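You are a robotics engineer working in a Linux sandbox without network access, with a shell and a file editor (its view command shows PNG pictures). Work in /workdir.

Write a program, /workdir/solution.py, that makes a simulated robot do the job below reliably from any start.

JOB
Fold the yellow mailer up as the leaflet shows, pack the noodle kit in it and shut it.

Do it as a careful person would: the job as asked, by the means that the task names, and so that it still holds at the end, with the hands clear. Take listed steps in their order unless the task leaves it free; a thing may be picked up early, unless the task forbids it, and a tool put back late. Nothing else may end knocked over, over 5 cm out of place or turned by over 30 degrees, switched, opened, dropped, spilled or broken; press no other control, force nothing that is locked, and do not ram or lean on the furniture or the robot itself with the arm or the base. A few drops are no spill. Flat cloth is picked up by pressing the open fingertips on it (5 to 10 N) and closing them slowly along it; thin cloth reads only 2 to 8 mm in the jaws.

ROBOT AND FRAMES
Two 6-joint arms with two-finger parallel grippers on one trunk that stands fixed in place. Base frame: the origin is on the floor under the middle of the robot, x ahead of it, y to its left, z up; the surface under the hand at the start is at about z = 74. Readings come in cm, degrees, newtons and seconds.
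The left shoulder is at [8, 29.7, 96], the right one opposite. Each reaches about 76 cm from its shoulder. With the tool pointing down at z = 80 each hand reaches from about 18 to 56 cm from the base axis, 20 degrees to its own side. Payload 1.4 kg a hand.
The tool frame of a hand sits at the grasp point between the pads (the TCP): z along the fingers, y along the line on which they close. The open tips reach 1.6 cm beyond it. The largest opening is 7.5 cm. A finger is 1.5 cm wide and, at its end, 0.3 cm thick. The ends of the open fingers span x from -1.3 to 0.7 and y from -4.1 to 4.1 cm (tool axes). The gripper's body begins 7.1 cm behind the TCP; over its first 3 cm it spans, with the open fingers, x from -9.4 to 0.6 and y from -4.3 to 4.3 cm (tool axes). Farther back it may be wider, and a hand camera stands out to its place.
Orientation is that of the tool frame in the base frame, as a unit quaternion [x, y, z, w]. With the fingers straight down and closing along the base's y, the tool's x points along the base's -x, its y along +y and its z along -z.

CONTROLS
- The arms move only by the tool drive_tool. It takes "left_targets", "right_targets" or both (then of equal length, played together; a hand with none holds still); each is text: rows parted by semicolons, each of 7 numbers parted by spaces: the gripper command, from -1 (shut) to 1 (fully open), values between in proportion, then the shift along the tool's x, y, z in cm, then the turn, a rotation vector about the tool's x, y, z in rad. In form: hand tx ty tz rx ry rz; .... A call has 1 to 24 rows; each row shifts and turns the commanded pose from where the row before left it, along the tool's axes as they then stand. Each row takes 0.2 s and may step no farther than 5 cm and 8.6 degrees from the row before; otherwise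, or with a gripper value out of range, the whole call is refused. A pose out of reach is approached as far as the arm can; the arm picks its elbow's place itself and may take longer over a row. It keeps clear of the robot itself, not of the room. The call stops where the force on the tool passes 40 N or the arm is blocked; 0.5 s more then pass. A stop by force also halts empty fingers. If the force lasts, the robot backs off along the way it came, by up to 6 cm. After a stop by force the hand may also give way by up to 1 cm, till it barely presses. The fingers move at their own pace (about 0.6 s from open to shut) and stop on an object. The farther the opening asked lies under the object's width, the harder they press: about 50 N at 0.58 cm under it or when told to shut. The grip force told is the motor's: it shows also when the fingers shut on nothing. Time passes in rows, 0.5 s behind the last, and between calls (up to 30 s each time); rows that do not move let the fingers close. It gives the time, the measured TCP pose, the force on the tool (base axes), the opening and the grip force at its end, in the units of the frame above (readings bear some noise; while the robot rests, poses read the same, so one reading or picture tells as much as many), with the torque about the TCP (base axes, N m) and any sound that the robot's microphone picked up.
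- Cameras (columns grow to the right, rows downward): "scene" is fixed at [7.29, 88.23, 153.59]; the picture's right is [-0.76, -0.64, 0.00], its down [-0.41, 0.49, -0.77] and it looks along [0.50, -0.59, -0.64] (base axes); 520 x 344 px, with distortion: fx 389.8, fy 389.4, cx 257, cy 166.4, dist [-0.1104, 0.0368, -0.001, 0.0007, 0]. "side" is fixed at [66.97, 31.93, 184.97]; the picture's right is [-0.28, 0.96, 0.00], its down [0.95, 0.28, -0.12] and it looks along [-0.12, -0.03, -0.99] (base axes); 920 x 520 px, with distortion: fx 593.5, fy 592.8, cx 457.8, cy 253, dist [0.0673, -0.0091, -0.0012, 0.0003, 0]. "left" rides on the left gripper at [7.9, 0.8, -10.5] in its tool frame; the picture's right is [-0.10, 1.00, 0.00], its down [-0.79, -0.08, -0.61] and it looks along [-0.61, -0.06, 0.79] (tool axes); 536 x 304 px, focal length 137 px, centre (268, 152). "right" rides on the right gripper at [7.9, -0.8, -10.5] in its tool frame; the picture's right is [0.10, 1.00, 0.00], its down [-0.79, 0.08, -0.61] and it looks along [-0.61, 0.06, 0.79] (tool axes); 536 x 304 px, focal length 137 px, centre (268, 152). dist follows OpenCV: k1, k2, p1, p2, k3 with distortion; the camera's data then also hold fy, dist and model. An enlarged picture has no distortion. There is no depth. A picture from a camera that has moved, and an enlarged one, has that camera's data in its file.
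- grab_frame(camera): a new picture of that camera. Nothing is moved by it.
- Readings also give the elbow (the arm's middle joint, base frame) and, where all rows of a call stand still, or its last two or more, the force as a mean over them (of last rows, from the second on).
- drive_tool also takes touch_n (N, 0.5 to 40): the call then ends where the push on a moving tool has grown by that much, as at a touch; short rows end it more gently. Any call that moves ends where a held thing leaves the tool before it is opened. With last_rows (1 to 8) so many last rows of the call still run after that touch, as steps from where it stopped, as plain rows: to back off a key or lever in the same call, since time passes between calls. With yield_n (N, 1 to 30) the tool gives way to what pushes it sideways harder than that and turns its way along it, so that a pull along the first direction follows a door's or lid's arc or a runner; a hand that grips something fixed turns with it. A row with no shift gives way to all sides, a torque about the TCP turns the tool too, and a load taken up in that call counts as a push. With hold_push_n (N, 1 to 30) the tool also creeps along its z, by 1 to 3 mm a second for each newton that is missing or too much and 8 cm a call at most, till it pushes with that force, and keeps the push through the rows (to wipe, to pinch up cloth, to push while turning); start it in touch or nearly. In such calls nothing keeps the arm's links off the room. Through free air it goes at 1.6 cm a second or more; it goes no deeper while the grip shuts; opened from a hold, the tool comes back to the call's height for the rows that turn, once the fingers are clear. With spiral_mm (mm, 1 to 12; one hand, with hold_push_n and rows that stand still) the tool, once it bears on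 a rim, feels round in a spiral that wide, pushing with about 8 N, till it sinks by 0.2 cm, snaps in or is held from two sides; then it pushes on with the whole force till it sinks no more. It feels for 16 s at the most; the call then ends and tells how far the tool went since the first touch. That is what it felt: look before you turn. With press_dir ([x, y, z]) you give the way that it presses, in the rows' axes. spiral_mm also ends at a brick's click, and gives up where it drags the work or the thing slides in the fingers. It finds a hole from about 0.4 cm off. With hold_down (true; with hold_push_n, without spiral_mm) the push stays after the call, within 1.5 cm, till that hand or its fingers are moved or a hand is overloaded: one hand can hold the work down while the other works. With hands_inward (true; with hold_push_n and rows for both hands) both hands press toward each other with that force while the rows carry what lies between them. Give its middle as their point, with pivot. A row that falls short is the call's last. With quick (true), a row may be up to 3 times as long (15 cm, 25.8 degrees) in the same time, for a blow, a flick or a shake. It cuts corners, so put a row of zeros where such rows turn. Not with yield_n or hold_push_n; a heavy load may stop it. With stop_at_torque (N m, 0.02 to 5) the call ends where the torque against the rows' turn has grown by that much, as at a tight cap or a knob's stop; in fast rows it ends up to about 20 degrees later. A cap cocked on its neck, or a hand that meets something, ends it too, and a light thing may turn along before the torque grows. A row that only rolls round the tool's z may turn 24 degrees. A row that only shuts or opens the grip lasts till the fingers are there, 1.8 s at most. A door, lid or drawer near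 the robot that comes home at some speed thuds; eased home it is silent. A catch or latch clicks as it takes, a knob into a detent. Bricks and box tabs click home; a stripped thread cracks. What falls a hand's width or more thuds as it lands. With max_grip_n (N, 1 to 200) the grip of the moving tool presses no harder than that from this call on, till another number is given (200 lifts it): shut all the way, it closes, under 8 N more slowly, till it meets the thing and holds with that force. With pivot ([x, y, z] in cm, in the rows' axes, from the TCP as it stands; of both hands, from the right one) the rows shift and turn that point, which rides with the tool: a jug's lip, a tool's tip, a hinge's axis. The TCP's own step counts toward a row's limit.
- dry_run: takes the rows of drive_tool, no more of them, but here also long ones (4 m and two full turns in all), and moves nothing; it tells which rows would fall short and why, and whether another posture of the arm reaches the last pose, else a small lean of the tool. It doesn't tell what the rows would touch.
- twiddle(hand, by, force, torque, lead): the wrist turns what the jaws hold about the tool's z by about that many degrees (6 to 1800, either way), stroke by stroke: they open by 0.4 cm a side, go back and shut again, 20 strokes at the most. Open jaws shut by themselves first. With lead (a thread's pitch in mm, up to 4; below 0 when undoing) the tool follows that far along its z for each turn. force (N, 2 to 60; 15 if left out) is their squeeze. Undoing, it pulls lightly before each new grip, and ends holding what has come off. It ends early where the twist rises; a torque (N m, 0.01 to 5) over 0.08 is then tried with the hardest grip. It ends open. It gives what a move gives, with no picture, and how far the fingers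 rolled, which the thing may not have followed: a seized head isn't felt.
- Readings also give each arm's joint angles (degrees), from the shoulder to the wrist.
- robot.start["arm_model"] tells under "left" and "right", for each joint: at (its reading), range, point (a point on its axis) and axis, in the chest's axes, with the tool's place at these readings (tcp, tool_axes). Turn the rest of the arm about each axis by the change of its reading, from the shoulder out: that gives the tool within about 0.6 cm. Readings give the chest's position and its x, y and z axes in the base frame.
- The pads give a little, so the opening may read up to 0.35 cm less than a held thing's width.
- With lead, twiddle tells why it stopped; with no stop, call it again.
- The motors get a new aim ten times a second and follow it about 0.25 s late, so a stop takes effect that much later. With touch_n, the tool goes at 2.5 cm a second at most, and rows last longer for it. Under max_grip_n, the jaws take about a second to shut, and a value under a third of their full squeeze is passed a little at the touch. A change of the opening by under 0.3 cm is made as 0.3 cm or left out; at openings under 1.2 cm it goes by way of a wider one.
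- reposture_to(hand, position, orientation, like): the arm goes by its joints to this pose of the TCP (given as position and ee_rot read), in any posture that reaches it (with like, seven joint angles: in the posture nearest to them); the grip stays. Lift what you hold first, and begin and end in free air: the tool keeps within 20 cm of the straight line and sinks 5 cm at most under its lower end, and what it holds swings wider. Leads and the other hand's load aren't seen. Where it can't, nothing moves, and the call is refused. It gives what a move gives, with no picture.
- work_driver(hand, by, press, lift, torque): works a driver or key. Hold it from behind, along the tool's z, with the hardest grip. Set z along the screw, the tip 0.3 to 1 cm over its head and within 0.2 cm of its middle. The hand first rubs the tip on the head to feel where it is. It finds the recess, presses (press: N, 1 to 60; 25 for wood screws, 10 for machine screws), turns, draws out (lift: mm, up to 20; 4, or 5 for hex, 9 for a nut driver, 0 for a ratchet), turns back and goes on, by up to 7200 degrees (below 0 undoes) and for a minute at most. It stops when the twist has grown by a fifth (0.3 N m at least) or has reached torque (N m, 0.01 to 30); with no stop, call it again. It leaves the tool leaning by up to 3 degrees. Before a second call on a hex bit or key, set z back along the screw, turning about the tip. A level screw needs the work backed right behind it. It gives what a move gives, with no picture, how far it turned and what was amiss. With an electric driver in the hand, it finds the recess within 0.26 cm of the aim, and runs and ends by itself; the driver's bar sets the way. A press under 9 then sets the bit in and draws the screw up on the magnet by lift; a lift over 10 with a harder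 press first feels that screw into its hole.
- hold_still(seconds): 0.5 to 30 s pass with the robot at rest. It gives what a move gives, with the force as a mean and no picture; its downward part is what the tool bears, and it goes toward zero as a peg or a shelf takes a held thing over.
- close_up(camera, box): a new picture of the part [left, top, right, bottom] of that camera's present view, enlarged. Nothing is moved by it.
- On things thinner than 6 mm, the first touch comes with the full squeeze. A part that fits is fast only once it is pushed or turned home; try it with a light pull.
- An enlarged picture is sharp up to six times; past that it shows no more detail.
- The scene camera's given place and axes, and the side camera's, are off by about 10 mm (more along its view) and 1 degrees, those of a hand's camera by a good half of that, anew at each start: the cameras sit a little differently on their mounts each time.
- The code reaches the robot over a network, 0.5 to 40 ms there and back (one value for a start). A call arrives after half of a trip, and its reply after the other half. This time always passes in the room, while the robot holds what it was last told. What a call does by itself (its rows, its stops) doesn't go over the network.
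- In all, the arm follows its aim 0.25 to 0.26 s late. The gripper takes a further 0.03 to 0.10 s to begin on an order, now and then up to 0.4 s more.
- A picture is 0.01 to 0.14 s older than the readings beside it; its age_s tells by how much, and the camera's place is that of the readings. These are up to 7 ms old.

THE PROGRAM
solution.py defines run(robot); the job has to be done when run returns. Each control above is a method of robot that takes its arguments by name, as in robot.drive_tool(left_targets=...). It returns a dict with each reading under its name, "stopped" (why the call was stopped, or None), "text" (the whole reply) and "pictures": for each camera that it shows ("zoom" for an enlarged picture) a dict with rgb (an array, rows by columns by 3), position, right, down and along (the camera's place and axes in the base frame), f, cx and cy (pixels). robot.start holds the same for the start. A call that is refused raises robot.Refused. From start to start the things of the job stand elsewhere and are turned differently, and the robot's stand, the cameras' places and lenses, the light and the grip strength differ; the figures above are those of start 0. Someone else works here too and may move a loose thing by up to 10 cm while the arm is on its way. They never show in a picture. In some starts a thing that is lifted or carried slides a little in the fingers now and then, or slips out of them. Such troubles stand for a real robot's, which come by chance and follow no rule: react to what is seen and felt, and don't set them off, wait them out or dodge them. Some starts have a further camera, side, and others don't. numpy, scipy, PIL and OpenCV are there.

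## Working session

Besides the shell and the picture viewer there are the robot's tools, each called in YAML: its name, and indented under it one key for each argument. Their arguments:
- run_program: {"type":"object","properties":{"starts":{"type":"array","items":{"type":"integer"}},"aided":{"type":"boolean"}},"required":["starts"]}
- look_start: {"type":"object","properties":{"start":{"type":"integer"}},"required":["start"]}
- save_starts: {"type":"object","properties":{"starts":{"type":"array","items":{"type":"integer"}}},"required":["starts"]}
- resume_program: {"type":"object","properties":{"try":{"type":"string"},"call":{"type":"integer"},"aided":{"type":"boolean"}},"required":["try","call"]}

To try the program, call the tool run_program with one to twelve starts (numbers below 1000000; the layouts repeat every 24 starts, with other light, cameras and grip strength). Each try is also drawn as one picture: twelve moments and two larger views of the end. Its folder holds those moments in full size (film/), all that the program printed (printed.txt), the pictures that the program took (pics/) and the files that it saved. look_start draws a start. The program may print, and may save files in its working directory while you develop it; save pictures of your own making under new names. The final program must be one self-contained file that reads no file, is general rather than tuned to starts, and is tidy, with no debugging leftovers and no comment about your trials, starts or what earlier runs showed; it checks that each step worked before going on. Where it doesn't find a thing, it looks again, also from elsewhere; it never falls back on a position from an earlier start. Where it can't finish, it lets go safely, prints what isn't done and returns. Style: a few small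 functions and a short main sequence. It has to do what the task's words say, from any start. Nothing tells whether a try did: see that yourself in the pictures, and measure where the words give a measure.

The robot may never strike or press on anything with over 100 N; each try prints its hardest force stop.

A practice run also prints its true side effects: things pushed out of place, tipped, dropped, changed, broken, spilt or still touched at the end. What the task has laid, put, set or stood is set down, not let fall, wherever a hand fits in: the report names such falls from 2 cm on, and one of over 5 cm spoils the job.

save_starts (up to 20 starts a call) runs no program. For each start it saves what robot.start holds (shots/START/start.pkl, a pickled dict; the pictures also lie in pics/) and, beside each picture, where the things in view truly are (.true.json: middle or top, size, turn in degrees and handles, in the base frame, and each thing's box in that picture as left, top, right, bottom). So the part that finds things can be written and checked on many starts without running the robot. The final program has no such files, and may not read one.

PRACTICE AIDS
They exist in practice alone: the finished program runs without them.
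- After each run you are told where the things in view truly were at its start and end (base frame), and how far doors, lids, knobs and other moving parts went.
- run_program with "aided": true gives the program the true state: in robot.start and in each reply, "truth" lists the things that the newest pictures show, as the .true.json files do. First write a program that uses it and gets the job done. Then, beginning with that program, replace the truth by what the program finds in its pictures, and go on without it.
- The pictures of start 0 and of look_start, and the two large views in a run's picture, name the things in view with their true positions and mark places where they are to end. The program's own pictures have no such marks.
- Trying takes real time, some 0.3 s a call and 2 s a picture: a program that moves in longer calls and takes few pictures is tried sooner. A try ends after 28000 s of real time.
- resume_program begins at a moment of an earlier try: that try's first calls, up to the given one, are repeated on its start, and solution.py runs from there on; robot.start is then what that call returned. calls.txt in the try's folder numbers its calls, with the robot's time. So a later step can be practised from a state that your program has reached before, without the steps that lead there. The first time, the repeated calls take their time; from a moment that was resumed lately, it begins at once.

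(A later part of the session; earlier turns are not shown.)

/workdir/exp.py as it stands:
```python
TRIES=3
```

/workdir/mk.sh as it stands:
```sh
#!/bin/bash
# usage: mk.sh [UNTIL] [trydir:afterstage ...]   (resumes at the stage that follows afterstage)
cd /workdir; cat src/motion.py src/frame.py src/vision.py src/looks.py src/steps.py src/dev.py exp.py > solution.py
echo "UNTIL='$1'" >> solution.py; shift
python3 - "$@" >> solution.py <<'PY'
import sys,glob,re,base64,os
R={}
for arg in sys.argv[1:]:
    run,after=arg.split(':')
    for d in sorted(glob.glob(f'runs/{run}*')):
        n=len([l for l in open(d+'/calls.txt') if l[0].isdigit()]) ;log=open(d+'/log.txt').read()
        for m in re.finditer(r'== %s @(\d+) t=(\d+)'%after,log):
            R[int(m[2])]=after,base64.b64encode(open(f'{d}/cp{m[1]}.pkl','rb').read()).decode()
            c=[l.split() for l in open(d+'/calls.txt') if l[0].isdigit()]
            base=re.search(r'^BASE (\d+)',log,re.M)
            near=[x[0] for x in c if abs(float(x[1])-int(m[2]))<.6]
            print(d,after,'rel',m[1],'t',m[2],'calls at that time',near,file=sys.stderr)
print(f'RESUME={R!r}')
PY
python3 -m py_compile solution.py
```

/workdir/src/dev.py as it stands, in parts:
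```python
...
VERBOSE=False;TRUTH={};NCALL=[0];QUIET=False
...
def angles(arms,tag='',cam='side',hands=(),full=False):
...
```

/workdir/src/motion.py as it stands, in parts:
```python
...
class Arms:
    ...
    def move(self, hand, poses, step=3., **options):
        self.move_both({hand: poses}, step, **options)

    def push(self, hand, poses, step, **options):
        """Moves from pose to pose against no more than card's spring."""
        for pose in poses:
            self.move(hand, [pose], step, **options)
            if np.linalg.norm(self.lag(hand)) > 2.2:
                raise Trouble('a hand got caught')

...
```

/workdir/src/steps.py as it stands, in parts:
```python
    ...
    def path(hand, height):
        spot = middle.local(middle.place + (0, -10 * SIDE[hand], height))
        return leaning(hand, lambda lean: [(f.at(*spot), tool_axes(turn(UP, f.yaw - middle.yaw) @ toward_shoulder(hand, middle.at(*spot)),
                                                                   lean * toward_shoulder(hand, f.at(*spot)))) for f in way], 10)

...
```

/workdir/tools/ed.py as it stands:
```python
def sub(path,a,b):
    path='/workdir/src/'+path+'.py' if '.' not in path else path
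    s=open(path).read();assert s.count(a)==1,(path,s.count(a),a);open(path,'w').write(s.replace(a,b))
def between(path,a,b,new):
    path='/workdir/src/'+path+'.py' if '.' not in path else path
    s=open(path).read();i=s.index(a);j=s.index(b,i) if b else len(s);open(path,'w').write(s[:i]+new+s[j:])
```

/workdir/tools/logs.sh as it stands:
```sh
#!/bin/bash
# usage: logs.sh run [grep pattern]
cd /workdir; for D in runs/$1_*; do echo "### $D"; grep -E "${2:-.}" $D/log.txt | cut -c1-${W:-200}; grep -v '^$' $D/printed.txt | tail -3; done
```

run_program:
  starts: [0,2,4,7]
  aided: true

```text
start 0: the program ran to its end; ended at 1248 s after 673 calls; force stops 1, the hardest at 40 N; side effects: kit noodles on the floor; picture: runs/136_start0/film.png
truly, at the start (base frame, cm): yellow mailer middle [39.9, 20.8, 74.1], turned -85.0 degrees; noodle kit middle [71.5, -6.4, 75.9], turned 150.0 degrees; yellow mailer inside top [40.2, 20.8, 74.2], turned -85.0 degrees; yellow mailer front wall middle [30.2, 20.0, 74.1], turned to 0.0 degrees (shut 90.0, open 0.0); yellow mailer left front ear middle [29.2, 33.3, 74.1], turned to -0.0 degrees (shut 90.0, open 0.0); yellow mailer right front ear middle [31.4, 6.7, 74.1], turned to -0.0 degrees (shut 90.0, open 0.0); yellow mailer left outer wall middle [38.7, 34.4, 74.1], turned to 0.0 degrees (shut 90.0, open 0.0); yellow mailer right inner wall middle [41.5, 0.5, 74.1], turned to 0.0 degrees (shut 90.0, open 0.0); yellow mailer left wall top middle [38.5, 37.7, 74.1], turned to 0.0 degrees (shut 90.0, open 0.0); yellow mailer right wall top middle [41.2, 3.8, 74.1], turned to 0.0 degrees (shut 90.0, open 0.0); yellow mailer right outer wall middle [41.0, 7.1, 74.1], turned to 0.0 degrees (shut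 90.0, open 0.0); yellow mailer left inner wall middle [38.2, 41.0, 74.1], turned to 0.0 degrees (shut 90.0, open 0.0); yellow mailer back wall middle [49.5, 21.6, 74.1], turned to -0.0 degrees (shut 90.0, open 0.0); yellow mailer left back ear middle [48.3, 34.8, 74.1], turned to 0.0 degrees (shut 90.0, open 0.0); yellow mailer right back ear middle [50.5, 8.3, 74.1], turned to 0.0 degrees (shut 90.0, open 0.0); yellow mailer lid middle [59.1, 22.4, 74.1], turned to 0.0 degrees (shut 90.0, open 0.0)
truly, at the end (base frame, cm): yellow mailer middle [16.3, -88.7, 9.1], turned -159.0 degrees; noodle kit middle [43.3, -80.4, 1.9], turned 92.0 degrees
truly, parts that move: yellow mailer front wall turns from 90 (shut) to 0 (open) degrees: 0 at the start, 0 to 143.6 on the way, 89.1 at the end; yellow mailer left front ear turns from 90 (shut) to 0 (open) degrees: -0 at the start, -11.5 to 152.7 on the way, 89.6 at the end; yellow mailer right front ear turns from 90 (shut) to 0 (open) degrees: -0 at the start, -11.5 to 151.8 on the way, 89.6 at the end; yellow mailer left outer wall turns from 90 (shut) to 0 (open) degrees: 0 at the start, 0 to 90.4 on the way, 89.6 at the end; yellow mailer right inner wall turns from 90 (shut) to 0 (open) degrees: 0 at the start, 0 to 107.9 on the way, 89.3 at the end; yellow mailer left wall top turns from 90 (shut) to 0 (open) degrees: 0 at the start, 0 to 103.5 on the way, 87.5 at the end; yellow mailer right wall top turns from 90 (shut) to 0 (open) degrees: 0 at the start, 0 to 103.5 on the way, 90.1 at the end; yellow mailer right outer wall turns from 90 (shut) to 0 (open) degrees: 0 at the start, 0 to 90.4 on the way, 90.4 at the end
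The job is not finished; the mailer is not to be made out.

start 2: the program ran to its end; ended at 1094 s after 588 calls; force stops 0; side effects: none; picture: runs/136_start2/film.png
truly, at the start (base frame, cm): yellow mailer middle [46.1, 30.6, 74.1], turned 26.0 degrees; noodle kit middle [48.4, -11.9, 75.9], turned -155.0 degrees; yellow mailer inside top [45.9, 31.0, 74.2], turned 26.0 degrees; yellow mailer left back ear middle [29.9, 33.5, 74.1], turned to 0.0 degrees (shut 90.0, open 0.0); yellow mailer left wall top middle [30.7, 23.3, 74.1], turned to -0.0 degrees (shut 90.0, open 0.0); yellow mailer left inner wall middle [27.8, 21.8, 74.1], turned to -0.0 degrees (shut 90.0, open 0.0); yellow mailer left outer wall middle [33.7, 24.7, 74.1], turned to -0.0 degrees (shut 90.0, open 0.0); yellow mailer left lid wing middle [26.7, 43.0, 74.1], turned to 0.0 degrees (shut 90.0, open 0.0); yellow mailer left front ear middle [38.2, 16.3, 74.1], turned to -0.0 degrees (shut 90.0, open 0.0); yellow mailer back wall middle [41.9, 39.4, 74.1], turned to -0.0 degrees (shut 90.0, open 0.0); yellow mailer lid middle [37.7, 48.0, 74.1], turned to 0.0 degrees (shut 90.0, open 0.0); yellow mailer front wall middle [50.3, 21.9, 74.1], turned to 0.0 degrees (shut 90.0, open 0.0); yellow mailer tuck flap middle [33.7, 56.4, 74.1], turned to 0.0 degrees (shut 90.0, open 0.0); yellow mailer right back ear middle [53.9, 45.0, 74.1], turned to 0.0 degrees (shut 90.0, open 0.0); yellow mailer right lid wing middle [48.5, 53.5, 74.1], turned to 0.0 degrees (shut 90.0, open 0.0); yellow mailer right outer wall middle [58.4, 36.6, 74.1], turned to 0.0 degrees (shut 90.0, open 0.0)
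truly, at the end (base frame, cm): yellow mailer middle [43.0, 0.2, 74.1], turned -92.0 degrees; noodle kit middle [42.2, -0.6, 76.1], turned -92.0 degrees; yellow mailer inside top [43.4, 0.2, 74.2], turned -92.0 degrees; yellow mailer left wall top middle [43.3, 10.6, 80.3], turned to 87.6 degrees (shut 90.0, open 0.0); yellow mailer right wall top middle [42.6, -10.1, 80.3], turned to 87.4 degrees (shut 90.0, open 0.0); yellow mailer left outer wall middle [43.3, 10.8, 77.2], turned to 89.6 degrees (shut 90.0, open 0.0); yellow mailer left lid wing middle [43.1, 10.0, 77.7], turned to 89.1 degrees (shut 90.0, open 0.0); yellow mailer left inner wall middle [43.3, 10.3, 77.3], turned to 91.7 degrees (shut 90.0, open 0.0); yellow mailer right outer wall middle [42.6, -10.4, 77.2], turned to 89.6 degrees (shut 90.0, open 0.0); yellow mailer right lid wing middle [42.5, -9.5, 77.7], turned to 90.5 degrees (shut 90.0, open 0.0); yellow mailer right inner wall middle [42.7, -9.9, 77.3], turned to 91.9 degrees (shut 90.0, open 0.0); yellow mailer lid middle [43.0, 0.2, 80.1], turned to 91.2 degrees (shut 90.0, open 0.0); yellow mailer tuck flap middle [36.6, 0.4, 77.1], turned to 88.3 degrees (shut 90.0, open 0.0); yellow mailer front wall middle [36.3, 0.4, 77.2], turned to 89.4 degrees (shut 90.0, open 0.0)
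truly, parts that move: yellow mailer left back ear turns from 90 (shut) to 0 (open) degrees: 0 at the start, -27.7 to 151.8 on the way, 89.6 at the end; yellow mailer left wall top turns from 90 (shut) to 0 (open) degrees: -0 at the start, -0 to 103.6 on the way, 87.6 at the end; yellow mailer left inner wall turns from 90 (shut) to 0 (open) degrees: -0 at the start, -0 to 104.1 on the way, 91.7 at the end; yellow mailer left outer wall turns from 90 (shut) to 0 (open) degrees: -0 at the start, -0.1 to 90.4 on the way, 89.6 at the end; yellow mailer left lid wing turns from 90 (shut) to 0 (open) degrees: 0 at the start, -15.8 to 150 on the way, 89.1 at the end; yellow mailer left front ear turns from 90 (shut) to 0 (open) degrees: -0 at the start, -5.8 to 151.4 on the way, 89.6 at the end; yellow mailer back wall turns from 90 (shut) to 0 (open) degrees: -0 at the start, -0 to 149.8 on the way, 91.2 at the end; yellow mailer lid turns from 90 (shut) to 0 (open) degrees: 0 at the start, -7.5 to 91.2 on the way, 91.2 at the end
The noodle kit is packed and the mailer is shut.

start 4: the program ran to its end; ended at 1130 s after 615 calls; force stops 0; side effects: none; picture: runs/136_start4/film.png
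truly, at the start (base frame, cm): yellow mailer middle [47.4, 7.8, 74.1], turned 137.0 degrees; noodle kit middle [34.3, -27.0, 75.9], turned 46.0 degrees; yellow mailer inside top [47.1, 7.5, 74.2], turned 137.0 degrees; yellow mailer right outer wall middle [37.3, 17.0, 74.1], turned to 0.0 degrees (shut 90.0, open 0.0); yellow mailer right wall top middle [34.9, 19.3, 74.1], turned to 0.0 degrees (shut 90.0, open 0.0); yellow mailer right inner wall middle [32.4, 21.5, 74.1], turned to 0.0 degrees (shut 90.0, open 0.0); yellow mailer right back ear middle [31.1, 9.7, 74.1], turned to 0.0 degrees (shut 90.0, open 0.0); yellow mailer right front ear middle [44.1, 23.8, 74.1], turned to -0.0 degrees (shut 90.0, open 0.0); yellow mailer tuck flap middle [28.1, -13.3, 74.1], turned to -0.0 degrees (shut 90.0, open 0.0); yellow mailer back wall middle [40.8, 0.6, 74.1], turned to -0.0 degrees (shut 90.0, open 0.0); yellow mailer lid middle [34.4, -6.4, 74.1], turned to 0.0 degrees (shut 90.0, open 0.0); yellow mailer front wall middle [53.9, 14.9, 74.1], turned to 0.0 degrees (shut 90.0, open 0.0); yellow mailer right lid wing middle [25.3, 1.6, 74.1], turned to 0.0 degrees (shut 90.0, open 0.0); yellow mailer left lid wing middle [43.1, -14.8, 74.1], turned to 0.0 degrees (shut 90.0, open 0.0); yellow mailer left back ear middle [50.7, -8.3, 74.1], turned to 0.0 degrees (shut 90.0, open 0.0); yellow mailer left outer wall middle [57.5, -1.5, 74.1], turned to 0.0 degrees (shut 90.0, open 0.0)
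truly, at the end (base frame, cm): yellow mailer middle [43.2, 0.2, 74.1], turned -89.0 degrees; noodle kit middle [42.5, -0.3, 76.1], turned 92.0 degrees; yellow mailer left wall top middle [43.0, 10.6, 80.3], turned to 87.4 degrees (shut 90.0, open 0.0); yellow mailer right wall top middle [43.4, -10.2, 80.3], turned to 87.8 degrees (shut 90.0, open 0.0); yellow mailer left outer wall middle [43.0, 10.8, 77.2], turned to 89.6 degrees (shut 90.0, open 0.0); yellow mailer left lid wing middle [42.9, 10.0, 77.7], turned to 89.1 degrees (shut 90.0, open 0.0); yellow mailer left inner wall middle [43.0, 10.3, 77.3], turned to 91.9 degrees (shut 90.0, open 0.0); yellow mailer right outer wall middle [43.4, -10.4, 77.2], turned to 89.6 degrees (shut 90.0, open 0.0); yellow mailer right lid wing middle [43.3, -9.6, 77.7], turned to 89.1 degrees (shut 90.0, open 0.0); yellow mailer right inner wall middle [43.4, -9.9, 77.3], turned to 91.5 degrees (shut 90.0, open 0.0); yellow mailer lid middle [43.3, 0.2, 80.1], turned to 91.5 degrees (shut 90.0, open 0.0); yellow mailer tuck flap middle [36.8, 0.1, 77.1], turned to 88.0 degrees (shut 90.0, open 0.0); yellow mailer front wall middle [36.6, 0.1, 77.2], turned to 89.4 degrees (shut 90.0, open 0.0); leaflet middle [73.3, 54.2, 87.3], turned -90.0 degrees
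truly, parts that move: yellow mailer right outer wall turns from 90 (shut) to 0 (open) degrees: 0 at the start, 0 to 90.4 on the way, 89.6 at the end; yellow mailer right wall top turns from 90 (shut) to 0 (open) degrees: 0 at the start, 0 to 103.6 on the way, 87.8 at the end; yellow mailer right inner wall turns from 90 (shut) to 0 (open) degrees: 0 at the start, 0 to 104.3 on the way, 91.5 at the end; yellow mailer right back ear turns from 90 (shut) to 0 (open) degrees: 0 at the start, -18.9 to 152.7 on the way, 89.6 at the end; yellow mailer right front ear turns from 90 (shut) to 0 (open) degrees: -0 at the start, -13.1 to 152.3 on the way, 89.6 at the end; yellow mailer tuck flap turns from 90 (shut) to 0 (open) degrees: -0 at the start, -6.6 to 116.2 on the way, 88 at the end; yellow mailer back wall turns from 90 (shut) to 0 (open) degrees: -0 at the start, -0 to 146.1 on the way, 91.2 at the end; yellow mailer lid turns from 90 (shut) to 0 (open) degrees: 0 at the start, -8.7 to 91.5 on the way, 91.5 at the end
The noodle kit is packed and the mailer is shut.

start 7: the program ran to its end; ended at 709 s after 360 calls; force stops 0; side effects: none; picture: runs/136_start7/film.png
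truly, at the start (base frame, cm): yellow mailer middle [45.9, 27.1, 74.1], turned -62.0 degrees; noodle kit middle [55.8, -16.2, 75.9], turned -62.0 degrees; yellow mailer inside top [46.2, 27.2, 74.2], turned -62.0 degrees; yellow mailer left front ear middle [31.1, 34.3, 74.1], turned to -0.0 degrees (shut 90.0, open 0.0); yellow mailer front wall middle [37.3, 22.5, 74.1], turned to 0.0 degrees (shut 90.0, open 0.0); yellow mailer left outer wall middle [39.4, 39.1, 74.1], turned to 0.0 degrees (shut 90.0, open 0.0); yellow mailer left wall top middle [37.8, 42.1, 74.1], turned to 0.0 degrees (shut 90.0, open 0.0); yellow mailer left inner wall middle [36.2, 45.0, 74.1], turned to 0.0 degrees (shut 90.0, open 0.0); yellow mailer right front ear middle [43.7, 10.8, 74.1], turned to -0.0 degrees (shut 90.0, open 0.0); yellow mailer left back ear middle [48.0, 43.3, 74.1], turned to 0.0 degrees (shut 90.0, open 0.0); yellow mailer back wall middle [54.4, 31.7, 74.1], turned to -0.0 degrees (shut 90.0, open 0.0); yellow mailer right outer wall middle [52.3, 15.0, 74.1], turned to 0.0 degrees (shut 90.0, open 0.0); yellow mailer right wall top middle [53.9, 12.1, 74.1], turned to 0.0 degrees (shut 90.0, open 0.0); yellow mailer right inner wall middle [55.5, 9.2, 74.1], turned to 0.0 degrees (shut 90.0, open 0.0); yellow mailer right back ear middle [60.6, 19.9, 74.1], turned to 0.0 degrees (shut 90.0, open 0.0); yellow mailer left lid wing middle [57.3, 47.0, 74.1], turned to 0.0 degrees (shut 90.0, open 0.0)
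truly, at the end (base frame, cm): yellow mailer middle [41.9, 0.1, 74.1], turned -90.0 degrees; noodle kit middle [56.2, -10.6, 75.9], turned 52.0 degrees; yellow mailer inside top [42.3, 0.1, 74.2], turned -90.0 degrees; yellow mailer left lid wing middle [52.4, 12.3, 86.4], turned to 0.1 degrees (shut 90.0, open 0.0); yellow mailer right lid wing middle [52.6, -11.9, 86.4], turned to 0.2 degrees (shut 90.0, open 0.0); yellow mailer right inner wall middle [42.1, -20.2, 74.1], turned to 0.2 degrees (shut 90.0, open 0.0); yellow mailer right back ear middle [47.2, -11.8, 77.7], turned to 56.8 degrees (shut 90.0, open 0.0); yellow mailer left inner wall middle [41.8, 20.4, 74.1], turned to -0.0 degrees (shut 90.0, open 0.0); yellow mailer left back ear middle [49.8, 13.4, 76.7], turned to -10.0 degrees (shut 90.0, open 0.0); yellow mailer right wall top middle [42.1, -16.9, 74.1], turned to 0.0 degrees (shut 90.0, open 0.0); yellow mailer left wall top middle [41.8, 17.1, 74.1], turned to -0.0 degrees (shut 90.0, open 0.0); yellow mailer right front ear middle [38.1, -10.3, 77.3], turned to 89.0 degrees (shut 90.0, open 0.0); yellow mailer left front ear middle [34.9, 13.4, 77.0], turned to -0.7 degrees (shut 90.0, open 0.0); yellow mailer right outer wall middle [42.0, -13.6, 74.1], turned to 0.0 degrees (shut 90.0, open 0.0); yellow mailer left outer wall middle [41.8, 13.8, 74.1], turned to 0.1 degrees (shut 90.0, open 0.0); yellow mailer tuck flap middle [55.3, 0.2, 95.0], turned to 0.7 degrees (shut 90.0, open 0.0)
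truly, parts that move: yellow mailer left front ear turns from 90 (shut) to 0 (open) degrees: -0 at the start, -6.5 to 0.4 on the way, -0.7 at the end; yellow mailer front wall turns from 90 (shut) to 0 (open) degrees: 0 at the start, 0 to 141.1 on the way, 84.4 at the end; yellow mailer left outer wall turns from 90 (shut) to 0 (open) degrees: 0 at the start, 0 to 0.2 on the way, 0.1 at the end; yellow mailer left wall top turns from 90 (shut) to 0 (open) degrees: 0 at the start, 0 to 0 on the way, -0 at the end; yellow mailer left inner wall turns from 90 (shut) to 0 (open) degrees: 0 at the start, 0 to 0 on the way, -0 at the end; yellow mailer right front ear turns from 90 (shut) to 0 (open) degrees: -0 at the start, -6.5 to 150.6 on the way, 89 at the end; yellow mailer left back ear turns from 90 (shut) to 0 (open) degrees: 0 at the start, -27.7 to 0.2 on the way, -10 at the end; yellow mailer back wall turns from 90 (shut) to 0 (open) degrees: -0 at the start, -0 to 149.7 on the way, 71.9 at the end
The job is not finished; not folded: right front ear, right back ear.
```

```bash
cd /workdir; cut -c1-190 runs/136_start0/log.txt | grep -vE "(down|\([0-9]+, [0-9]+, 3)" | head -150
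```

```text
calibrated 0.99 [ 0.4  0.   0.2 -0.2  1.4  1.4  0.   0.2 -0.   0.1  0.1 -0.3] [-0.3  0.4 -0.1 -4.9 -0.3 -0.  -0.  -0.1 -0.2  0.5 -0.4  0.3]
== calibrated @58 t=116
#69 KIT [71.5 -6.3 75.9] 148 fit [-1.1 -0.8  0.   0.  -7.6] score 3294/4570 err [0.  0.1 0. ] -2 tilt 0
#74 drawn: M(39.9 20.8 -85 0)  | r(29.9 15.0 6.4) lag(0.8 -2.7 -2.3) F(-1 4 3)
#79 KIT [ 67.4 -10.6  75.9] 151 fit [-0.3 -1.7  0.   0.   6.9] score 1814/3653 err [ 0.8  0.  -0.9] 1 tilt 90
#83 KIT [ 67.9 -10.7  75.9] 151 fit [-0.5 -0.8  0.   0.  -5.4] score 2327/4539 err [ 1.3 -0.1 -0.9] 1 tilt 90
#93 drawn:  | r(33.8 9.9 5.8) lag(0.5 -1.8 -1.1) F(-1 3 4)
#98 KIT [ 53.7 -16.4  75.9] 161 fit [-5.8 -1.9  0.   0.   5.2] score -593/7685 err [-3.8 -3.1 -0.9] 0 tilt 90
#108 KIT [ 58.2 -12.6  75.9] 162 fit [ 0.6 -1.4  0.   0.   6. ] score 3231/6150 err [ 0.7  0.7 -0.9] 1 tilt 90
#111 kit gripped:  | r(35.0 15.2 1.0) lag(-0.1 0.1 0.3) F(-1 2 -0) w3.81
#117 KIT [ 63.3 -25.8  75.9] 8 fit [ 0.3 -1.5  0.   0.   7.8] score 2105/4526 err [ 1.1 -0.8 -0.9] 3 tilt 90
== aside @117 t=251
#121 LOOK 0.68 (39.7 21.0 274) err(-0.2 0.2 -0.7)
#121 LOOK 0.68 (39.7 21.0 274) err(-0.2 0.2 -0.7)
#125 LOOK 1.03 (39.6 21.0 274) err(-0.3 0.2 -0.5)
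drag to [41.  1.] -86
  !#126  right hand out of reach, approached as far as the arm can: row 11 (row 11: the arm can't take that pose from this posture; short by 0.9 cm and 1.0 degrees)
touch 0.07 0.46
  !#135 stopped in row 12 (right hand): the force on the tool passed its limit at 40 N (the readings are from after the stop); the commanded pose is now the measured one
  trouble in not folded: back, front a hand met something: stopped in row 12 (right hand): the force on the tool passed its limit at 40 N (the readings are from after the stop); the commande
  !#138  right hand out of reach, approached as far as the arm can: row 5 (row 5: joint 4 at its end (1 is at the shoulder); short by 0.4 cm and 0.0 degrees)
#144 LOOK 0.96 (39.6 17.2 275) err(-0.2 0.3 -0.3)
#147 LOOK 0.95 (39.6 17.2 275) err(-0.2 0.3 -0.3)
drag to [41.  1.] -85
touch 0.12 0.28
#158 dragged: M(40.8 3.4 -84 0)  | l(-7.6 0.6 0.1) lag(2.5 1.5 -0.5) F(-6 -2 8) | r(12.7 -1.2 0.1) lag(0.1 -0.5 -0.3) F(-0 -0 8)
#163 LOOK 0.95 (40.6 3.6 276) err(-0.2 0.2 0.3)
drag to [41.  1.] -39
touch 0.15 0.15
#175 dragged: M(40.5 0.9 -54 0)  | l(-9.3 2.4 0.2) lag(-2.2 -1.1 -0.5) F(4 2 8) | r(10.1 -1.7 0.0) lag(0.4 2.1 -0.5) F(-2 -3 10)
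#180 LOOK 1.00 (40.3 1.1 306) err(-0.2 0.2 -0.0)
drag to [41.  1.] -9
touch 0.29 0.12
#191 dragged: M(41.3 0.8 -13 0)  | l(-6.0 8.2 0.2) lag(-2.3 0.1 -0.3) F(4 1 11) | r(5.6 -8.0 0.0) lag(1.7 1.3 -0.5) F(-2 -1 11) w0.04
#196 LOOK 1.00 (40.9 1.0 346) err(-0.4 0.2 -0.6)
drag to [41.  1.] 5
touch 0.18 0.08
#207 dragged: M(41.6 0.7 -1 0)  | l(-2.6 10.0 0.2) lag(-2.6 0.8 -0.5) F(4 -1 8) | r(1.3 -9.7 -0.0) lag(3.1 1.0 -0.4) F(-6 -3 9)
#212 LOOK 0.94 (41.2 1.0 359) err(-0.4 0.3 -0.8)
touch left 0.28
#230 pried 45 3 2.5 table -0.17: M(41.6 1.6 -1 32) ba=32 fr=58  | r(2.6 -6.1 13.2) lag(0.1 0.7 0.1) F(0 -1 1)
#235 under: M(41.6 0.7 -1 8) ba=8 fr=30  | r(3.1 -9.3 1.1) lag(0.0 -0.1 0.1) F(1 -1 1) w0.04
touch left 0.62
#244 swept: M(41.7 0.6 0 0) fr=59  | r(2.8 -8.7 2.8) lag(0.1 0.3 0.9) F(0 -2 -4)
#251 LOOK 0.91 (41.3 0.8 359) err(-0.4 0.1 0.0) ba=10/9 fr=23/31
== raise @251 t=463
touch right 0.17
#261 under: fr=31  | l(-0.1 30.0 0.8) lag(0.1 -0.2 0.4) F(1 2 -1)
#272 swept: ba=125  | l(-0.1 4.6 3.6) lag(-0.2 -0.1 0.2) F(-0 2 -0)
#280 over 146 tip 143: LBea=-21 RBea=-21 ba=147  | l(-0.1 3.4 2.4) lag(-0.1 -0.3 -0.0) F(0 4 6)
#286 LOOK 0.97 (41.2 0.8 359) err(-0.4 0.0 -0.3) ba=85/86 LBea=-10/-9 RBea=-10/-9
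== back @286 t=538
touch left 0.62
#295 under: LBea=-9 RBea=-9 ba=85  | r(2.5 -11.2 1.2) lag(0.2 -0.1 -0.0) F(0 -0 1)
#299 swept: fr=115  | r(2.9 -5.1 3.5) lag(-0.0 0.4 0.4) F(-0 -3 -0)
#306 over 144 tip 142: LFea=-12 RFea=-12 fr=144  | r(2.8 -3.7 2.3) lag(0.0 0.5 0.2) F(-1 -4 4)
#313 LOOK 1.02 (41.4 0.9 359) err(-0.4 0.1 -1.1) fr=86/86
== front @313 t=606
#320 LOOK 1.05 (41.9 -0.4 -89) err(-0.3 -0.1 -0.3)
#334 ear: M(42.1 -0.4 -90 0) LFea=-0 RFea=152 ba=83 fr=87  | r(7.0 -4.6 1.6) lag(-0.2 -0.4 0.3) F(2 2 -0)
  trouble in not folded: right front ear, right back ear a hand got caught
#345 LOOK 0.95 (41.7 -0.2 -90) err(-0.4 0.2 -0.3) fr=90/86? RFea=85/90
#351 LOOK 1.05 (41.6 -0.2 -90) err(-0.4 -0.0 -0.0) RFea=85/90
#365 ear: M(41.9 -0.2 -91 0)  | r(7.3 -4.5 1.7) lag(-0.5 -0.5 0.2) F(3 3 -0)
#380 ear: M(42.0 -0.2 -90 0) RBea=150 RFea=90 ba=77  | r(6.6 4.2 1.8) lag(0.1 0.2 0.1) F(1 -1 2) w0.04
#387 LOOK 0.95 (41.6 0.0 -91) err(-0.4 0.2 -0.6) ba=75/77? fr=90/86? RBea=86/90
== right ears @387 t=762
#393 LOOK 0.97 (41.6 -0.1 -91) err(-0.6 0.4 -0.4) fr=91/87
#407 ear: M(42.1 -0.5 -90 0) LFea=153 RBea=89  | l(-7.6 -4.6 1.7) lag(0.5 -0.5 0.2) F(-3 3 -0)
#422 ear: LBea=148 LFea=90  | l(-7.0 4.4 1.9) lag(0.1 -0.0 0.0) F(-1 -1 -0)
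#429 LOOK 0.95 (41.9 -0.5 -90) err(-0.3 0.0 -0.4) fr=91/86? LBea=85/88 LFea=90/90
== left ears @429 t=848
#435 LOOK 0.95 (41.9 0.2 -91) err(-0.4 0.3 -1.4) fr=94/90
#439 under: M(42.0 0.0 -90 15) LBea=88 fr=75  | l(-22.3 -1.6 0.8) lag(0.4 -0.1 0.4) F(-0 0 -1)
#446 swept: M(41.9 -0.3 -90 0) Lsi=76 fr=91  | l(-12.2 -1.8 4.8) lag(0.2 0.1 0.1) F(-2 1 1)
#453 LOOK 1.00 (41.6 -0.2 -91) err(-0.3 0.1 -0.6) fr=90/86? Lsi=34/34
== left up @453 t=889
#459 LOOK 1.15 (41.7 -0.2 -90) err(-0.4 -0.1 0.5) fr=93/90
#463 under: M(42.0 0.2 -91 16) Lsi=34 fr=74  | r(22.3 -2.3 1.0) lag(-0.1 0.2 0.2) F(1 1 -2)
#470 swept: M(41.8 0.4 -90 0) Rsi=76 fr=91  | r(12.1 -2.3 4.6) lag(-0.1 0.1 0.3) F(1 -0 0)
#477 LOOK 1.02 (41.5 0.5 -90) err(-0.3 0.1 -0.5) fr=91/86? Rsi=34/34
== right up @477 t=928
#483 LOOK 1.07 (41.6 0.1 -91) err(-0.5 0.2 -1.1) fr=94/90
#486 wing held: M(42.1 -0.1 -90 0) Rsi=33 ba=91  | l(-13.6 6.6 13.3) lag(0.2 -0.2 0.2) F(0 -0 -0) w0.15
#488 wing back: M(42.1 -0.1 -90 1) Lwi=-18  | l(-13.4 7.4 13.5) lag(0.2 -0.2 0.0) F(-1 -3 -1) w0.15
#490 stood: M(42.1 -0.1 -90 0) Lwi=-6 ba=87  | l(-17.7 6.8 17.5) lag(0.0 0.3 0.2) F(-1 0 -0) w4.03
#497 swept: Lsi=78  | l(-12.0 -2.1 4.9) lag(0.3 -0.2 0.2) F(-1 1 -1)
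#506 shut: LBea=90 Lli=112 Lri=68 Lsi=90  | l(-10.6 -2.1 2.8) lag(-0.1 -0.2 -0.3) F(2 1 9) w0.59
  !#513  heard: click, click
#520 LOOK 0.99 (41.8 -0.2 -91) err(-0.4 -0.1 -0.8) ba=84/87? fr=94/90? LBea=86/90 Lli=90/92 Lri=90/88 Lsi=88/90 Lwi=0/-6
== left side @520 t=991
#526 LOOK 1.17 (41.6 -0.1 -91) err(-0.4 0.1 -0.1) fr=95/90 LBea=85/90 Lwi=0/-6 li=4/-0
#529 wing held: M(42.0 -0.2 -91 0) ba=90  | r(13.0 6.4 13.2) lag(0.1 -0.2 0.3) F(0 2 1) w0.15
#531 wing back: M(42.0 -0.2 -91 1) Rwi=-16  | r(13.0 7.0 13.5) lag(0.0 -0.1 0.1) F(-1 1 2) w0.15
#533 stood: M(42.0 -0.2 -91 0) Rwi=-2  | r(17.3 6.6 17.4) lag(0.2 0.3 0.3) F(0 -1 -0) w4.03
#540 swept: Rsi=82  | r(11.6 -2.5 4.9) lag(-0.1 0.1 0.2) F(1 -0 -1)
#549 shut: M(42.1 0.1 -90 0) Rli=108 Rri=72 Rsi=90  | r(10.5 -2.5 2.6) lag(0.0 -0.2 -0.1) F(-3 1 6) w0.59
  !#554  heard: click, click
#562 LOOK 0.99 (41.8 0.1 -91) err(-0.3 0.1 -0.8) ba=86/90 fr=94/90? LBea=84/90? Lwi=0/-6 li=5/0 Rli=96/92 Rri=90/88 Rsi=89/90
== right side @562 t=1056
#566 KIT [ 66.7 -19.7  75.9] -4 fit [  2.4  -0.3   0.    0.  -15.9] score 1592/3300 err [ 1.4 -0.5 -0.9] 0 tilt 90
#570 KIT [ 67.5 -18.4  75.9] 175 fit [-0.5 -2.   0.   0.   7.5] score 2067/3941 err [ 2.2  0.8 -0.9] -1 tilt 90
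#573 kit gripped:  | r(18.6 25.5 1.3) lag(-0.2 -0.1 0.0) F(0 -1 2) w3.85
#576 LOOK 0.95 (41.7 0.1 -91) err(-0.4 0.1 -1.2) ba=86/90 fr=95/90 LBea=81/90? Lwi=0/-6 li=5/0
#578 KIT [ 40.2 -23.1  83.6] -91 fit [ 0.4  0.   0.4 -8.   0. ] score 0/0 err [-0.2  1.7 -0.5] 0 tilt 90
  trouble in the noodle kit is not packed the noodle kit slipped out
#583 LOOK 1.01 (41.8 0.2 -91) err(-0.3 0.2 -0.8) ba=86/90 fr=94/90 LBea=80/90? Lwi=0/-6 li=5/0 Rli=97/92
#585 KIT [70.5 45.  77.4] 125 fit [ -46.    30.1    2.5 -124.   183.6] score 0/0 err [30.3 69.9  0.6] 36 tilt 90
#589 KIT [70.3 24.1 75.9] 76 fit [37.7  2.2  0.   0.  16. ] score 0/0 err [30.1 49.  -0.9] -13 tilt 90
  !#599  right hand out of reach, approached as far as the arm can: row 12 (row 12: the arm would meet the other arm; short by 0.2 cm and 4.0 degrees) the right forearm leant on something, u
  !#600  the right forearm leant on something, up to 4 N
  !#601  right hand out of reach, approached as far as the arm can: row 5 (row 5: the arm would meet the other arm; short by 0.3 cm and 4.0 degrees) the right forearm leant on something, up 
  !#602  the right forearm leant on something, up to 7 N
  !#603  right hand out of reach, approached as far as the arm can: row 2 (row 2: the arm would meet the other arm; short by 0.8 cm and 6.0 degrees) the right forearm leant on something, up 
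  !#604  the right forearm leant on something, up to 12 N
  !#605  right hand out of reach, approached as far as the arm can: row 2 (row 2: the arm would meet the other arm; short by 1.0 cm and 5.0 degrees) the right forearm leant on something, up 
  !#606  the right forearm leant on something, up to 8 N
  !#607  right hand out of reach, approached as far as the arm can: row 2 (row 2: the arm would meet the other arm; short by 1.1 cm and 5.0 degrees) the right forearm leant on something, up 
  !#608  the right forearm leant on something, up to 8 N
  !#609  right hand out of reach, approached as far as the arm can: row 1 (row 1: the arm would meet the other arm; short by 1.4 cm and 4.0 degrees) the right forearm leant on something, up 
  !#610  the right forearm leant on something, up to 10 N
#611 KIT [ 6.6 23.4 75.9] 103 fit [ 0.2  1.8  0.   0.  -4.7] score 0/0 err [-33.6  48.3  -0.9] 14 tilt 90
#621 KIT [ 41.  -24.9  75.9] 88 fit [ 0.6 -1.2  0.   0.   3.8] score 3331/5186 err [ 0.8 -0.  -0.9] -1 tilt 90
#625 kit gripped: M(60.4 -14.3 -116 0)  | r(18.2 -12.7 1.2) lag(-0.1 0.0 0.1) F(-0 -1 1) w3.77
#628 LOOK 0.91 (60.5 -14.8 -117) err(0.1 -0.5 -1.0) ba=86/90 LBea=80/90? Lwi=0/-6 li=6/-2 Rli=97/92
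#630 KIT [ 40.4 -21.   83.9] -91 fit [-2.2  0.   0.2  6.1  0. ] score 3903/5512 err [-0.2  2.1 -0.7] 0 tilt 90
#632 KIT [ 59.4 -14.5  84.1] -117 fit [-0.   0.   0.2 -0.   0. ] score 4002/5142 err [-1.7  1.1 -3.4] 1 tilt 78
#634 kit over: M(60.0 -14.6 -118 0)  | r(1.8 0.1 3.7) lag(0.3 -0.2 -1.0) F(-0 -0 8) w3.81
kit [59.4, -15.9, 80.2] -121.00 80 seen local [1.43 0.08 0.  ] -3.00
#637 kit in: M(59.1 -15.0 -113 0) Rli=90  | r(1.7 -0.0 11.6) lag(-0.4 0.4 0.6) F(-0 1 -1) w7.51
kit [59.4, -16.5, 79.9] -116.00 90 seen local [1.26 0.86 0.  ] -3.00
#642 LOOK 0.22 (69.8 -15.2 -68) err(10.7 -0.2 44.8) ba=85/90 fr=95/89 LBea=80/90? Lwi=0/-6 li=6/-0 Rli=97/90
#642 LOOK 0.22 (69.8 -15.2 292) err(10.7 -0.2 44.8) ba=85/90 fr=94/89 LBea=80/90? Lwi=0/-6 li=6/-0 Rli=97/90
#646 LOOK 1.01 (58.8 -15.0 -113) err(-0.3 -0.0 -0.3) LBea=81/90? Lri=92/88 Lwi=0/-6 li=5/-0 Rli=98/90
  !slack #646 right 7/8 -6 [ 22.  72.  14.  85.   4. -46.] [ 57. -14.  87.]
#648 KIT [ 58.4 -16.9  76.6] -115 fit [  2.6   0.8   0.8 -21.8  -1.7] score 1627/3045 err [-1.  -0.4 -3.3] 1 tilt 90
#652 KIT [ 62.7 -16.3  75.9] 68 fit [-0.4 -0.5  0.   0.  -4.1] score 2295/5164 err [ 3.3  0.2 -4. ] 4 tilt 90
#656 KIT [ 64.6 -14.1  75.9] 61 fit [  2.7  -1.9   0.    0.  -11.5] score 1714/3919 err [ 5.2  2.4 -4. ] -3 tilt 90
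#659 kit gripped: M(61.6 -15.3 -115 0) li=-4  | r(-2.5 2.2 1.4) lag(0.1 -0.0 -0.1) F(1 -2 0) w3.85
  !#660 stopped in row 20 (right hand): the arm was blocked; the commanded pose is now the measured one
  trouble in the noodle kit is not packed a hand met something: stopped in row 20 (right hand): the arm was blocked; the commanded pose is now the measured one
  !#661  heard: thud
#665 LOOK 0.48 (44.2 -40.9 6) err(-2.9 -5.3 -69.2) LBea=81/90? Lri=92/88 Lwi=0/-5 li=5/-1 Rli=97/89
#665 LOOK 0.36 (43.2 -39.5 -7) err(-3.9 -3.9 -81.5) LBea=81/90? Lri=92/88 Lwi=0/-5 li=5/-1 Rli=98/89
  !#666  heard: thud
#669 LOOK 0.00 (308.8 -52.6 -3) err(292.5 36.1 155.7) LBea=81/90? Lri=92/88? Lwi=0/-5? li=5/-1? Rli=98/89?
#669 LOOK 0.23 (21.2 114.5 16) err(4.9 203.2 175.5) LBea=81/90? Lri=92/88? Lwi=0/-5? li=5/-1? Rli=98/89?
#673 LOOK 0.00 (5264.1 -1139.9 -2003) err(5247.8 -1051.2 -43.6) LBea=81/90? Lri=92/88? Lwi=0/-5? li=5/-1? Rli=98/89?
#673 LOOK 0.00 (11.9 64.5 106) err(-4.4 153.2 -95.3) LBea=81/90? Lri=92/88? Lwi=0/-5? li=5/-1? Rli=98/89?
TROUBLE the mailer is not to be made out
```

```bash
cd /workdir && cut -c1-190 runs/136_start7/log.txt | grep -vE "(down|\([0-9]+, [0-9]+, 3)|touch|drag" | head -70; W=170 tools/logs.sh 136 'trouble|!|KIT|^kit|pried' | sed -n '/start2/,/start7/p'
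```

```text
calibrated 0.96 [ 0.1 -0.3  0.3  2.2  0.6 -1.3 -0.1  0.1  0.1  0.1  0.2  0.1] [-0.1  0.1  0.2 -0.2 -0.2 -0.4  0.1 -0.1 -0.   0.1  0.3  0.3]
== calibrated @59 t=114
#70 KIT [ 56.  -16.2  75.9] 117 fit [-0.5  0.8  0.   0.  -2.8] score 2822/5418 err [ 0.2 -0.   0. ] -1 tilt 0
#73 kit gripped: M(45.9 27.1 -62 0)  | r(43.0 -11.5 1.3) lag(0.0 -0.0 0.0) F(1 -2 -0) w5.60
#79 KIT [ 62.5 -25.2  75.9] 6 fit [-0.5 -0.9  0.   0.   5.6] score 3301/4961 err [ 0.1 -0.3  0. ] 1 tilt 0
== aside @79 t=175
#84 LOOK 1.00 (46.0 27.2 299) err(0.1 0.1 0.5)
#100 LOOK 0.93 (42.9 11.8 301) err(0.2 0.1 0.4)
#116 LOOK 0.86 (41.3 3.5 303) err(0.1 -0.0 -0.3)
#132 LOOK 0.89 (41.0 1.0 346) err(0.0 0.1 -0.1)
#148 LOOK 0.90 (41.2 1.0 358) err(-0.1 0.1 -0.5)
#166 pried 45 3 2.5 table -0.13: M(41.2 2.3 -1 39) ba=39 fr=14  | r(2.6 -9.0 13.3) lag(0.3 2.8 0.0) F(-1 -9 6)
#171 under: M(41.2 1.0 -1 12) ba=12 fr=1  | r(3.2 -9.7 1.2) lag(0.2 -0.2 -0.0) F(1 -1 0)
#181 swept: M(41.2 0.9 -1 3) fr=41  | r(3.3 -9.0 2.9) lag(0.1 0.3 0.8) F(1 -4 -4)
#188 LOOK 0.87 (40.9 0.8 359) err(0.0 -0.2 -0.3) ba=12/13 fr=16/16
== raise @188 t=349
#199 under: M(40.9 1.2 -1 0) fr=16  | l(0.2 29.4 1.2) lag(0.0 0.0 0.0) F(1 1 -1)
#210 swept: ba=128  | l(0.3 4.0 3.8) lag(-0.3 0.1 -0.1) F(1 1 -1)
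#219 over 148 tip 143: LBea=-28 RBea=-28 ba=150 li=-4  | l(0.3 2.7 2.6) lag(-0.2 -0.1 -0.3) F(-1 4 6)
#225 LOOK 0.91 (40.7 1.1 359) err(-0.1 -0.1 -0.4) ba=85/89 LBea=-11/-13 li=5/0 RBea=-12/-13
== back @225 t=424
#234 under: LBea=-13 RBea=-13 ba=89 fr=21 li=0  | r(3.1 -11.3 1.1) lag(0.1 -0.1 0.1) F(1 -2 1)
#238 swept: M(41.0 1.4 0 0) ba=86 fr=113  | r(3.0 -5.3 3.5) lag(0.1 0.1 0.4) F(-0 -3 0)
#244 over 142 tip 142: LFea=-6 RFea=-6 fr=141  | r(3.0 -3.9 2.5) lag(0.1 0.2 0.2) F(-1 -4 3)
#251 LOOK 1.03 (40.9 1.4 360) err(-0.1 -0.1 -0.3) ba=84/86 fr=81/84
== front @251 t=491
#258 LOOK 1.06 (42.0 0.2 -89) err(0.2 0.1 -0.2)
#272 ear: M(41.7 0.1 -90 0) LFea=-1 RFea=151 ba=84 fr=87  | r(6.8 -4.2 1.6) lag(-0.1 -0.3 0.3) F(4 3 -1)
  trouble in not folded: right front ear, right back ear a hand got caught
#290 LOOK 0.90 (41.8 0.3 -90) err(0.0 0.1 0.2) ba=73/74? RBea=50/55 RFea=85/89
#296 LOOK 1.06 (42.1 0.2 -89) err(0.1 0.1 -0.3) RBea=50/54
#310 ear: M(42.0 0.1 -90 0) LBea=-11 RBea=54 ba=74  | r(6.9 -4.2 1.5) lag(-0.3 -0.4 0.4) F(5 3 1) w0.02
  trouble in not folded: right front ear, right back ear a hand got caught
#328 LOOK 0.87 (42.0 0.1 -90) err(0.1 0.1 -0.0)
#334 LOOK 1.04 (42.0 0.1 -90) err(0.1 0.1 0.2)
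#348 ear: RBea=57 ba=72  | r(6.8 -4.1 1.5) lag(-0.2 -0.5 0.4) F(4 3 1)
  trouble in not folded: right front ear, right back ear a hand got caught
#360 LOOK 0.87 (42.0 0.2 -90) err(0.1 0.1 0.4)
TROUBLE not folded: right front ear, right back ear
### runs/136_start2
#69 KIT [ 48.8 -12.   75.9] 25 fit [-0.1  1.   0.   0.   1. ] score 2177/5003 err [ 0.4 -0.1  0. ] 0 tilt 0
#78 KIT [ 62.7 -24.8  75.9] 6 fit [ 0.1  1.   0.   0.  -6. ] score 3179/4677 err [ 0.3 -0.3  0. ] 0 tilt 0
#151 pried 45 3 2.5 table -0.20: M(41.2 2.5 7 42) ba=42 fr=13  | r(3.1 -9.0 13.5) lag(0.1 2.4 -0.2) F(-2 -6 4)
  !#407  heard: click, click
  !#459  heard: click, click
#471 KIT [ 62.8 -21.6  75.9] -3 fit [-0.2  1.2  0.   0.  -2.9] score 3916/4488 err [ 0.2 -0.3  0. ] 1 tilt 0
#479 KIT [ 41.6 -22.9  83.3] -90 fit [-0.3  0.  -0.1  1.8  0. ] score 4379/5597 err [ 0.1  0.2 -0.1] 0 tilt 1
#481 KIT [41.5 -0.2 84. ] -90 fit [ 0.1  0.  -0.3 -2.1  0. ] score 5158/5287 err [ 0.2  0.3 -0.3] 0 tilt 8
kit [41.3, -0.6, 77.8] -90.00 8 seen local [ 0.9 -1.1  0. ] 0.00
kit [41.1, -0.7, 76.1] -92.00 0 seen local [ 0.92 -0.67  0.  ] 0.00
#493 KIT [41.5 -0.6 75.4] -92 fit [ 0.5  0.2 -0.5  4.2  0.2] score 3606/3704 err [ 0.4  0.1 -0.7] 0 tilt 0
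The noodle kit is packed and the mailer is shut.
### runs/136_start4
  !slack #43 right 4/8 -2 [25. 61. 36. 90. -8.  3.] [ 44. -10.  87.]
#68 KIT [ 34.5 -27.   75.9] 45 fit [-0.  -0.7  0.   0.  -2.7] score 3934/4755 err [ 0.2 -0.   0. ] -1 tilt 0
#77 KIT [ 62.5 -23.2  75.9] 6 fit [-0.5  1.1  0.   0.   5.9] score 3155/4856 err [0.3 1.7 0. ] 0 tilt 0
  !slack #93 left 1/2 -6 [-25.  80.  14.  82.  -1.  18.] [53. 10. 79.]
  !slack #109 left 1/2 -6 [-25.  80.  14.  81.  -0.  20.] [53. 10. 79.]
#184 pried 45 3 2.5 table -0.07: M(40.8 2.2 7 42) ba=42 fr=13  | r(3.1 -8.7 13.7) lag(0.1 2.5 -0.3) F(-2 -7 4)
  !#443  heard: click, click
  !#487  heard: click, click
#499 KIT [ 63.2 -23.6  75.9] 5 fit [ 0.2 -0.8  0.   0.   5.5] score 2774/4435 err [0.5 0.1 0. ] 0 tilt 0
#507 KIT [ 40.8 -22.7  83. ] -91 fit [-0.6  0.  -0.5  4.4  0. ] score 5767/6057 err [ 0.2  0.4 -0.1] 0 tilt 0
#509 KIT [41.  -0.5 84. ] -90 fit [ 0.5  0.  -0.2 -3.7  0. ] score 5385/6003 err [ 0.1  0.4 -0.1] 0 tilt 9
kit [40.7, -0.5, 77.5] 90.00 8 seen local [ 0.4 -1.3  0. ] 0.00
kit [40.7, -0.5, 76.1] 89.00 0 seen local [ 0.41 -0.79  0.  ] 0.00
#521 KIT [40.7 -0.5 76.2] -90 fit [ 0.4 -0.4  0.3  3.4  1.2] score 3637/3694 err [0.  0.  0.1] 1 tilt 0
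  !#525 stopped in row 20 (left hand): the arm was blocked (arm near the other arm); the commanded pose is now the measured one
  trouble in not folded: left wing, right wing a hand met something: stopped in row 20 (left hand): the arm was blocked (arm near the other arm); the commanded pose is no
The noodle kit is packed and the mailer is shut.
### runs/136_start7
```

```bash
cd /workdir && python3 - <<'E'
import sys;sys.path.insert(0,'tools')
from ed import *
sub('motion','''            self.move(hand, [pose], step, **options)
''','''            self.move(hand, [pose], step, **options)
            if VERBOSE: angles(self, 'push', hands=[hand], cam=hand)  #dev
''')
E
printf 'TRIES=1\nVERBOSE=True\n' > exp.py; ./mk.sh 'right ears' '136_start7:front' '136_start0:front'
```

```text
runs/136_start7 front rel 251 t 491 calls at that time ['248', '249', '250', '251']
runs/136_start0 front rel 313 t 606 calls at that time ['310', '311', '312', '313']
```

resume_program:
  try: "136_start7"
  call: 251
  aided: true

```text
start 7: the program ran to its end; ended at 581 s after 64 calls; force stops 0; side effects: none; picture: runs/137_start7/film.png
truly, at the start (base frame, cm): yellow mailer middle [45.9, 27.1, 74.1], turned -62.0 degrees; noodle kit middle [55.8, -16.2, 75.9], turned -62.0 degrees; yellow mailer inside top [46.2, 27.2, 74.2], turned -62.0 degrees; yellow mailer left front ear middle [31.1, 34.3, 74.1], turned to -0.0 degrees (shut 90.0, open 0.0); yellow mailer front wall middle [37.3, 22.5, 74.1], turned to 0.0 degrees (shut 90.0, open 0.0); yellow mailer left outer wall middle [39.4, 39.1, 74.1], turned to 0.0 degrees (shut 90.0, open 0.0); yellow mailer left wall top middle [37.8, 42.1, 74.1], turned to 0.0 degrees (shut 90.0, open 0.0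); yellow mailer left inner wall middle [36.2, 45.0, 74.1], turned to 0.0 degrees (shut 90.0, open 0.0); yellow mailer right front ear middle [43.7, 10.8, 74.1], turned to -0.0 degrees (shut 90.0, open 0.0); yellow mailer left back ear middle [48.0, 43.3, 74.1], turned to 0.0 degrees (shut 90.0, open 0.0); yellow mailer back wall middle [54.4, 31.7, 74.1], turned to -0.0 degrees (shut 90.0, open 0.0); yellow mailer right outer wall middle [52.3, 15.0, 74.1], turned to 0.0 degrees (shut 90.0, open 0.0); yellow mailer right wall top middle [53.9, 12.1, 74.1], turned to 0.0 degrees (shut 90.0, open 0.0); yellow mailer right inner wall middle [55.5, 9.2, 74.1], turned to 0.0 degrees (shut 90.0, open 0.0); yellow mailer right back ear middle [60.6, 19.9, 74.1], turned to 0.0 degrees (shut 90.0, open 0.0); yellow mailer left lid wing middle [57.3, 47.0, 74.1], turned to 0.0 degrees (shut 90.0, open 0.0)
truly, at the end (base frame, cm): yellow mailer middle [41.9, 0.1, 74.1], turned -90.0 degrees; noodle kit middle [60.4, -24.1, 75.9], turned 1.0 degrees; yellow mailer inside top [42.3, 0.1, 74.2], turned -90.0 degrees; yellow mailer right lid wing middle [51.8, -12.0, 86.6], turned to 0.2 degrees (shut 90.0, open 0.0); yellow mailer left lid wing middle [51.7, 12.3, 86.6], turned to 0.1 degrees (shut 90.0, open 0.0); yellow mailer right inner wall middle [42.0, -20.2, 74.2], turned to -0.0 degrees (shut 90.0, open 0.0); yellow mailer left inner wall middle [41.8, 20.4, 74.1], turned to -0.0 degrees (shut 90.0, open 0.0); yellow mailer left back ear middle [49.8, 13.4, 76.8], turned to -13.0 degrees (shut 90.0, open 0.0); yellow mailer right wall top middle [41.9, -16.9, 74.2], turned to -0.0 degrees (shut 90.0, open 0.0); yellow mailer right back ear middle [46.4, -10.0, 77.7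], turned to 94.1 degrees (shut 90.0, open 0.0); yellow mailer left wall top middle [41.8, 17.1, 74.1], turned to -0.0 degrees (shut 90.0, open 0.0); yellow mailer right front ear middle [38.0, -10.3, 77.3], turned to 88.9 degrees (shut 90.0, open 0.0); yellow mailer left front ear middle [34.9, 13.4, 77.0], turned to -0.7 degrees (shut 90.0, open 0.0); yellow mailer right outer wall middle [41.9, -13.6, 74.1], turned to 0.6 degrees (shut 90.0, open 0.0); yellow mailer left outer wall middle [41.8, 13.8, 74.1], turned to 0.1 degrees (shut 90.0, open 0.0); yellow mailer tuck flap middle [53.9, 0.1, 95.4], turned to 0.7 degrees (shut 90.0, open 0.0)
truly, parts that move: yellow mailer left front ear turns from 90 (shut) to 0 (open) degrees: -0 at the start, -6.5 to 0.4 on the way, -0.7 at the end; yellow mailer front wall turns from 90 (shut) to 0 (open) degrees: 0 at the start, 0 to 141.1 on the way, 84.4 at the end; yellow mailer left outer wall turns from 90 (shut) to 0 (open) degrees: 0 at the start, 0 to 0.2 on the way, 0.1 at the end; yellow mailer left wall top turns from 90 (shut) to 0 (open) degrees: 0 at the start, 0 to 0 on the way, -0 at the end; yellow mailer left inner wall turns from 90 (shut) to 0 (open) degrees: 0 at the start, 0 to 0 on the way, -0 at the end; yellow mailer right front ear turns from 90 (shut) to 0 (open) degrees: -0 at the start, -6.5 to 150.7 on the way, 88.9 at the end; yellow mailer left back ear turns from 90 (shut) to 0 (open) degrees: 0 at the start, -27.7 to 0.2 on the way, -13 at the end; yellow mailer back wall turns from 90 (shut) to 0 (open) degrees: -0 at the start, -0 to 149.7 on the way, 75.4 at the end
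```

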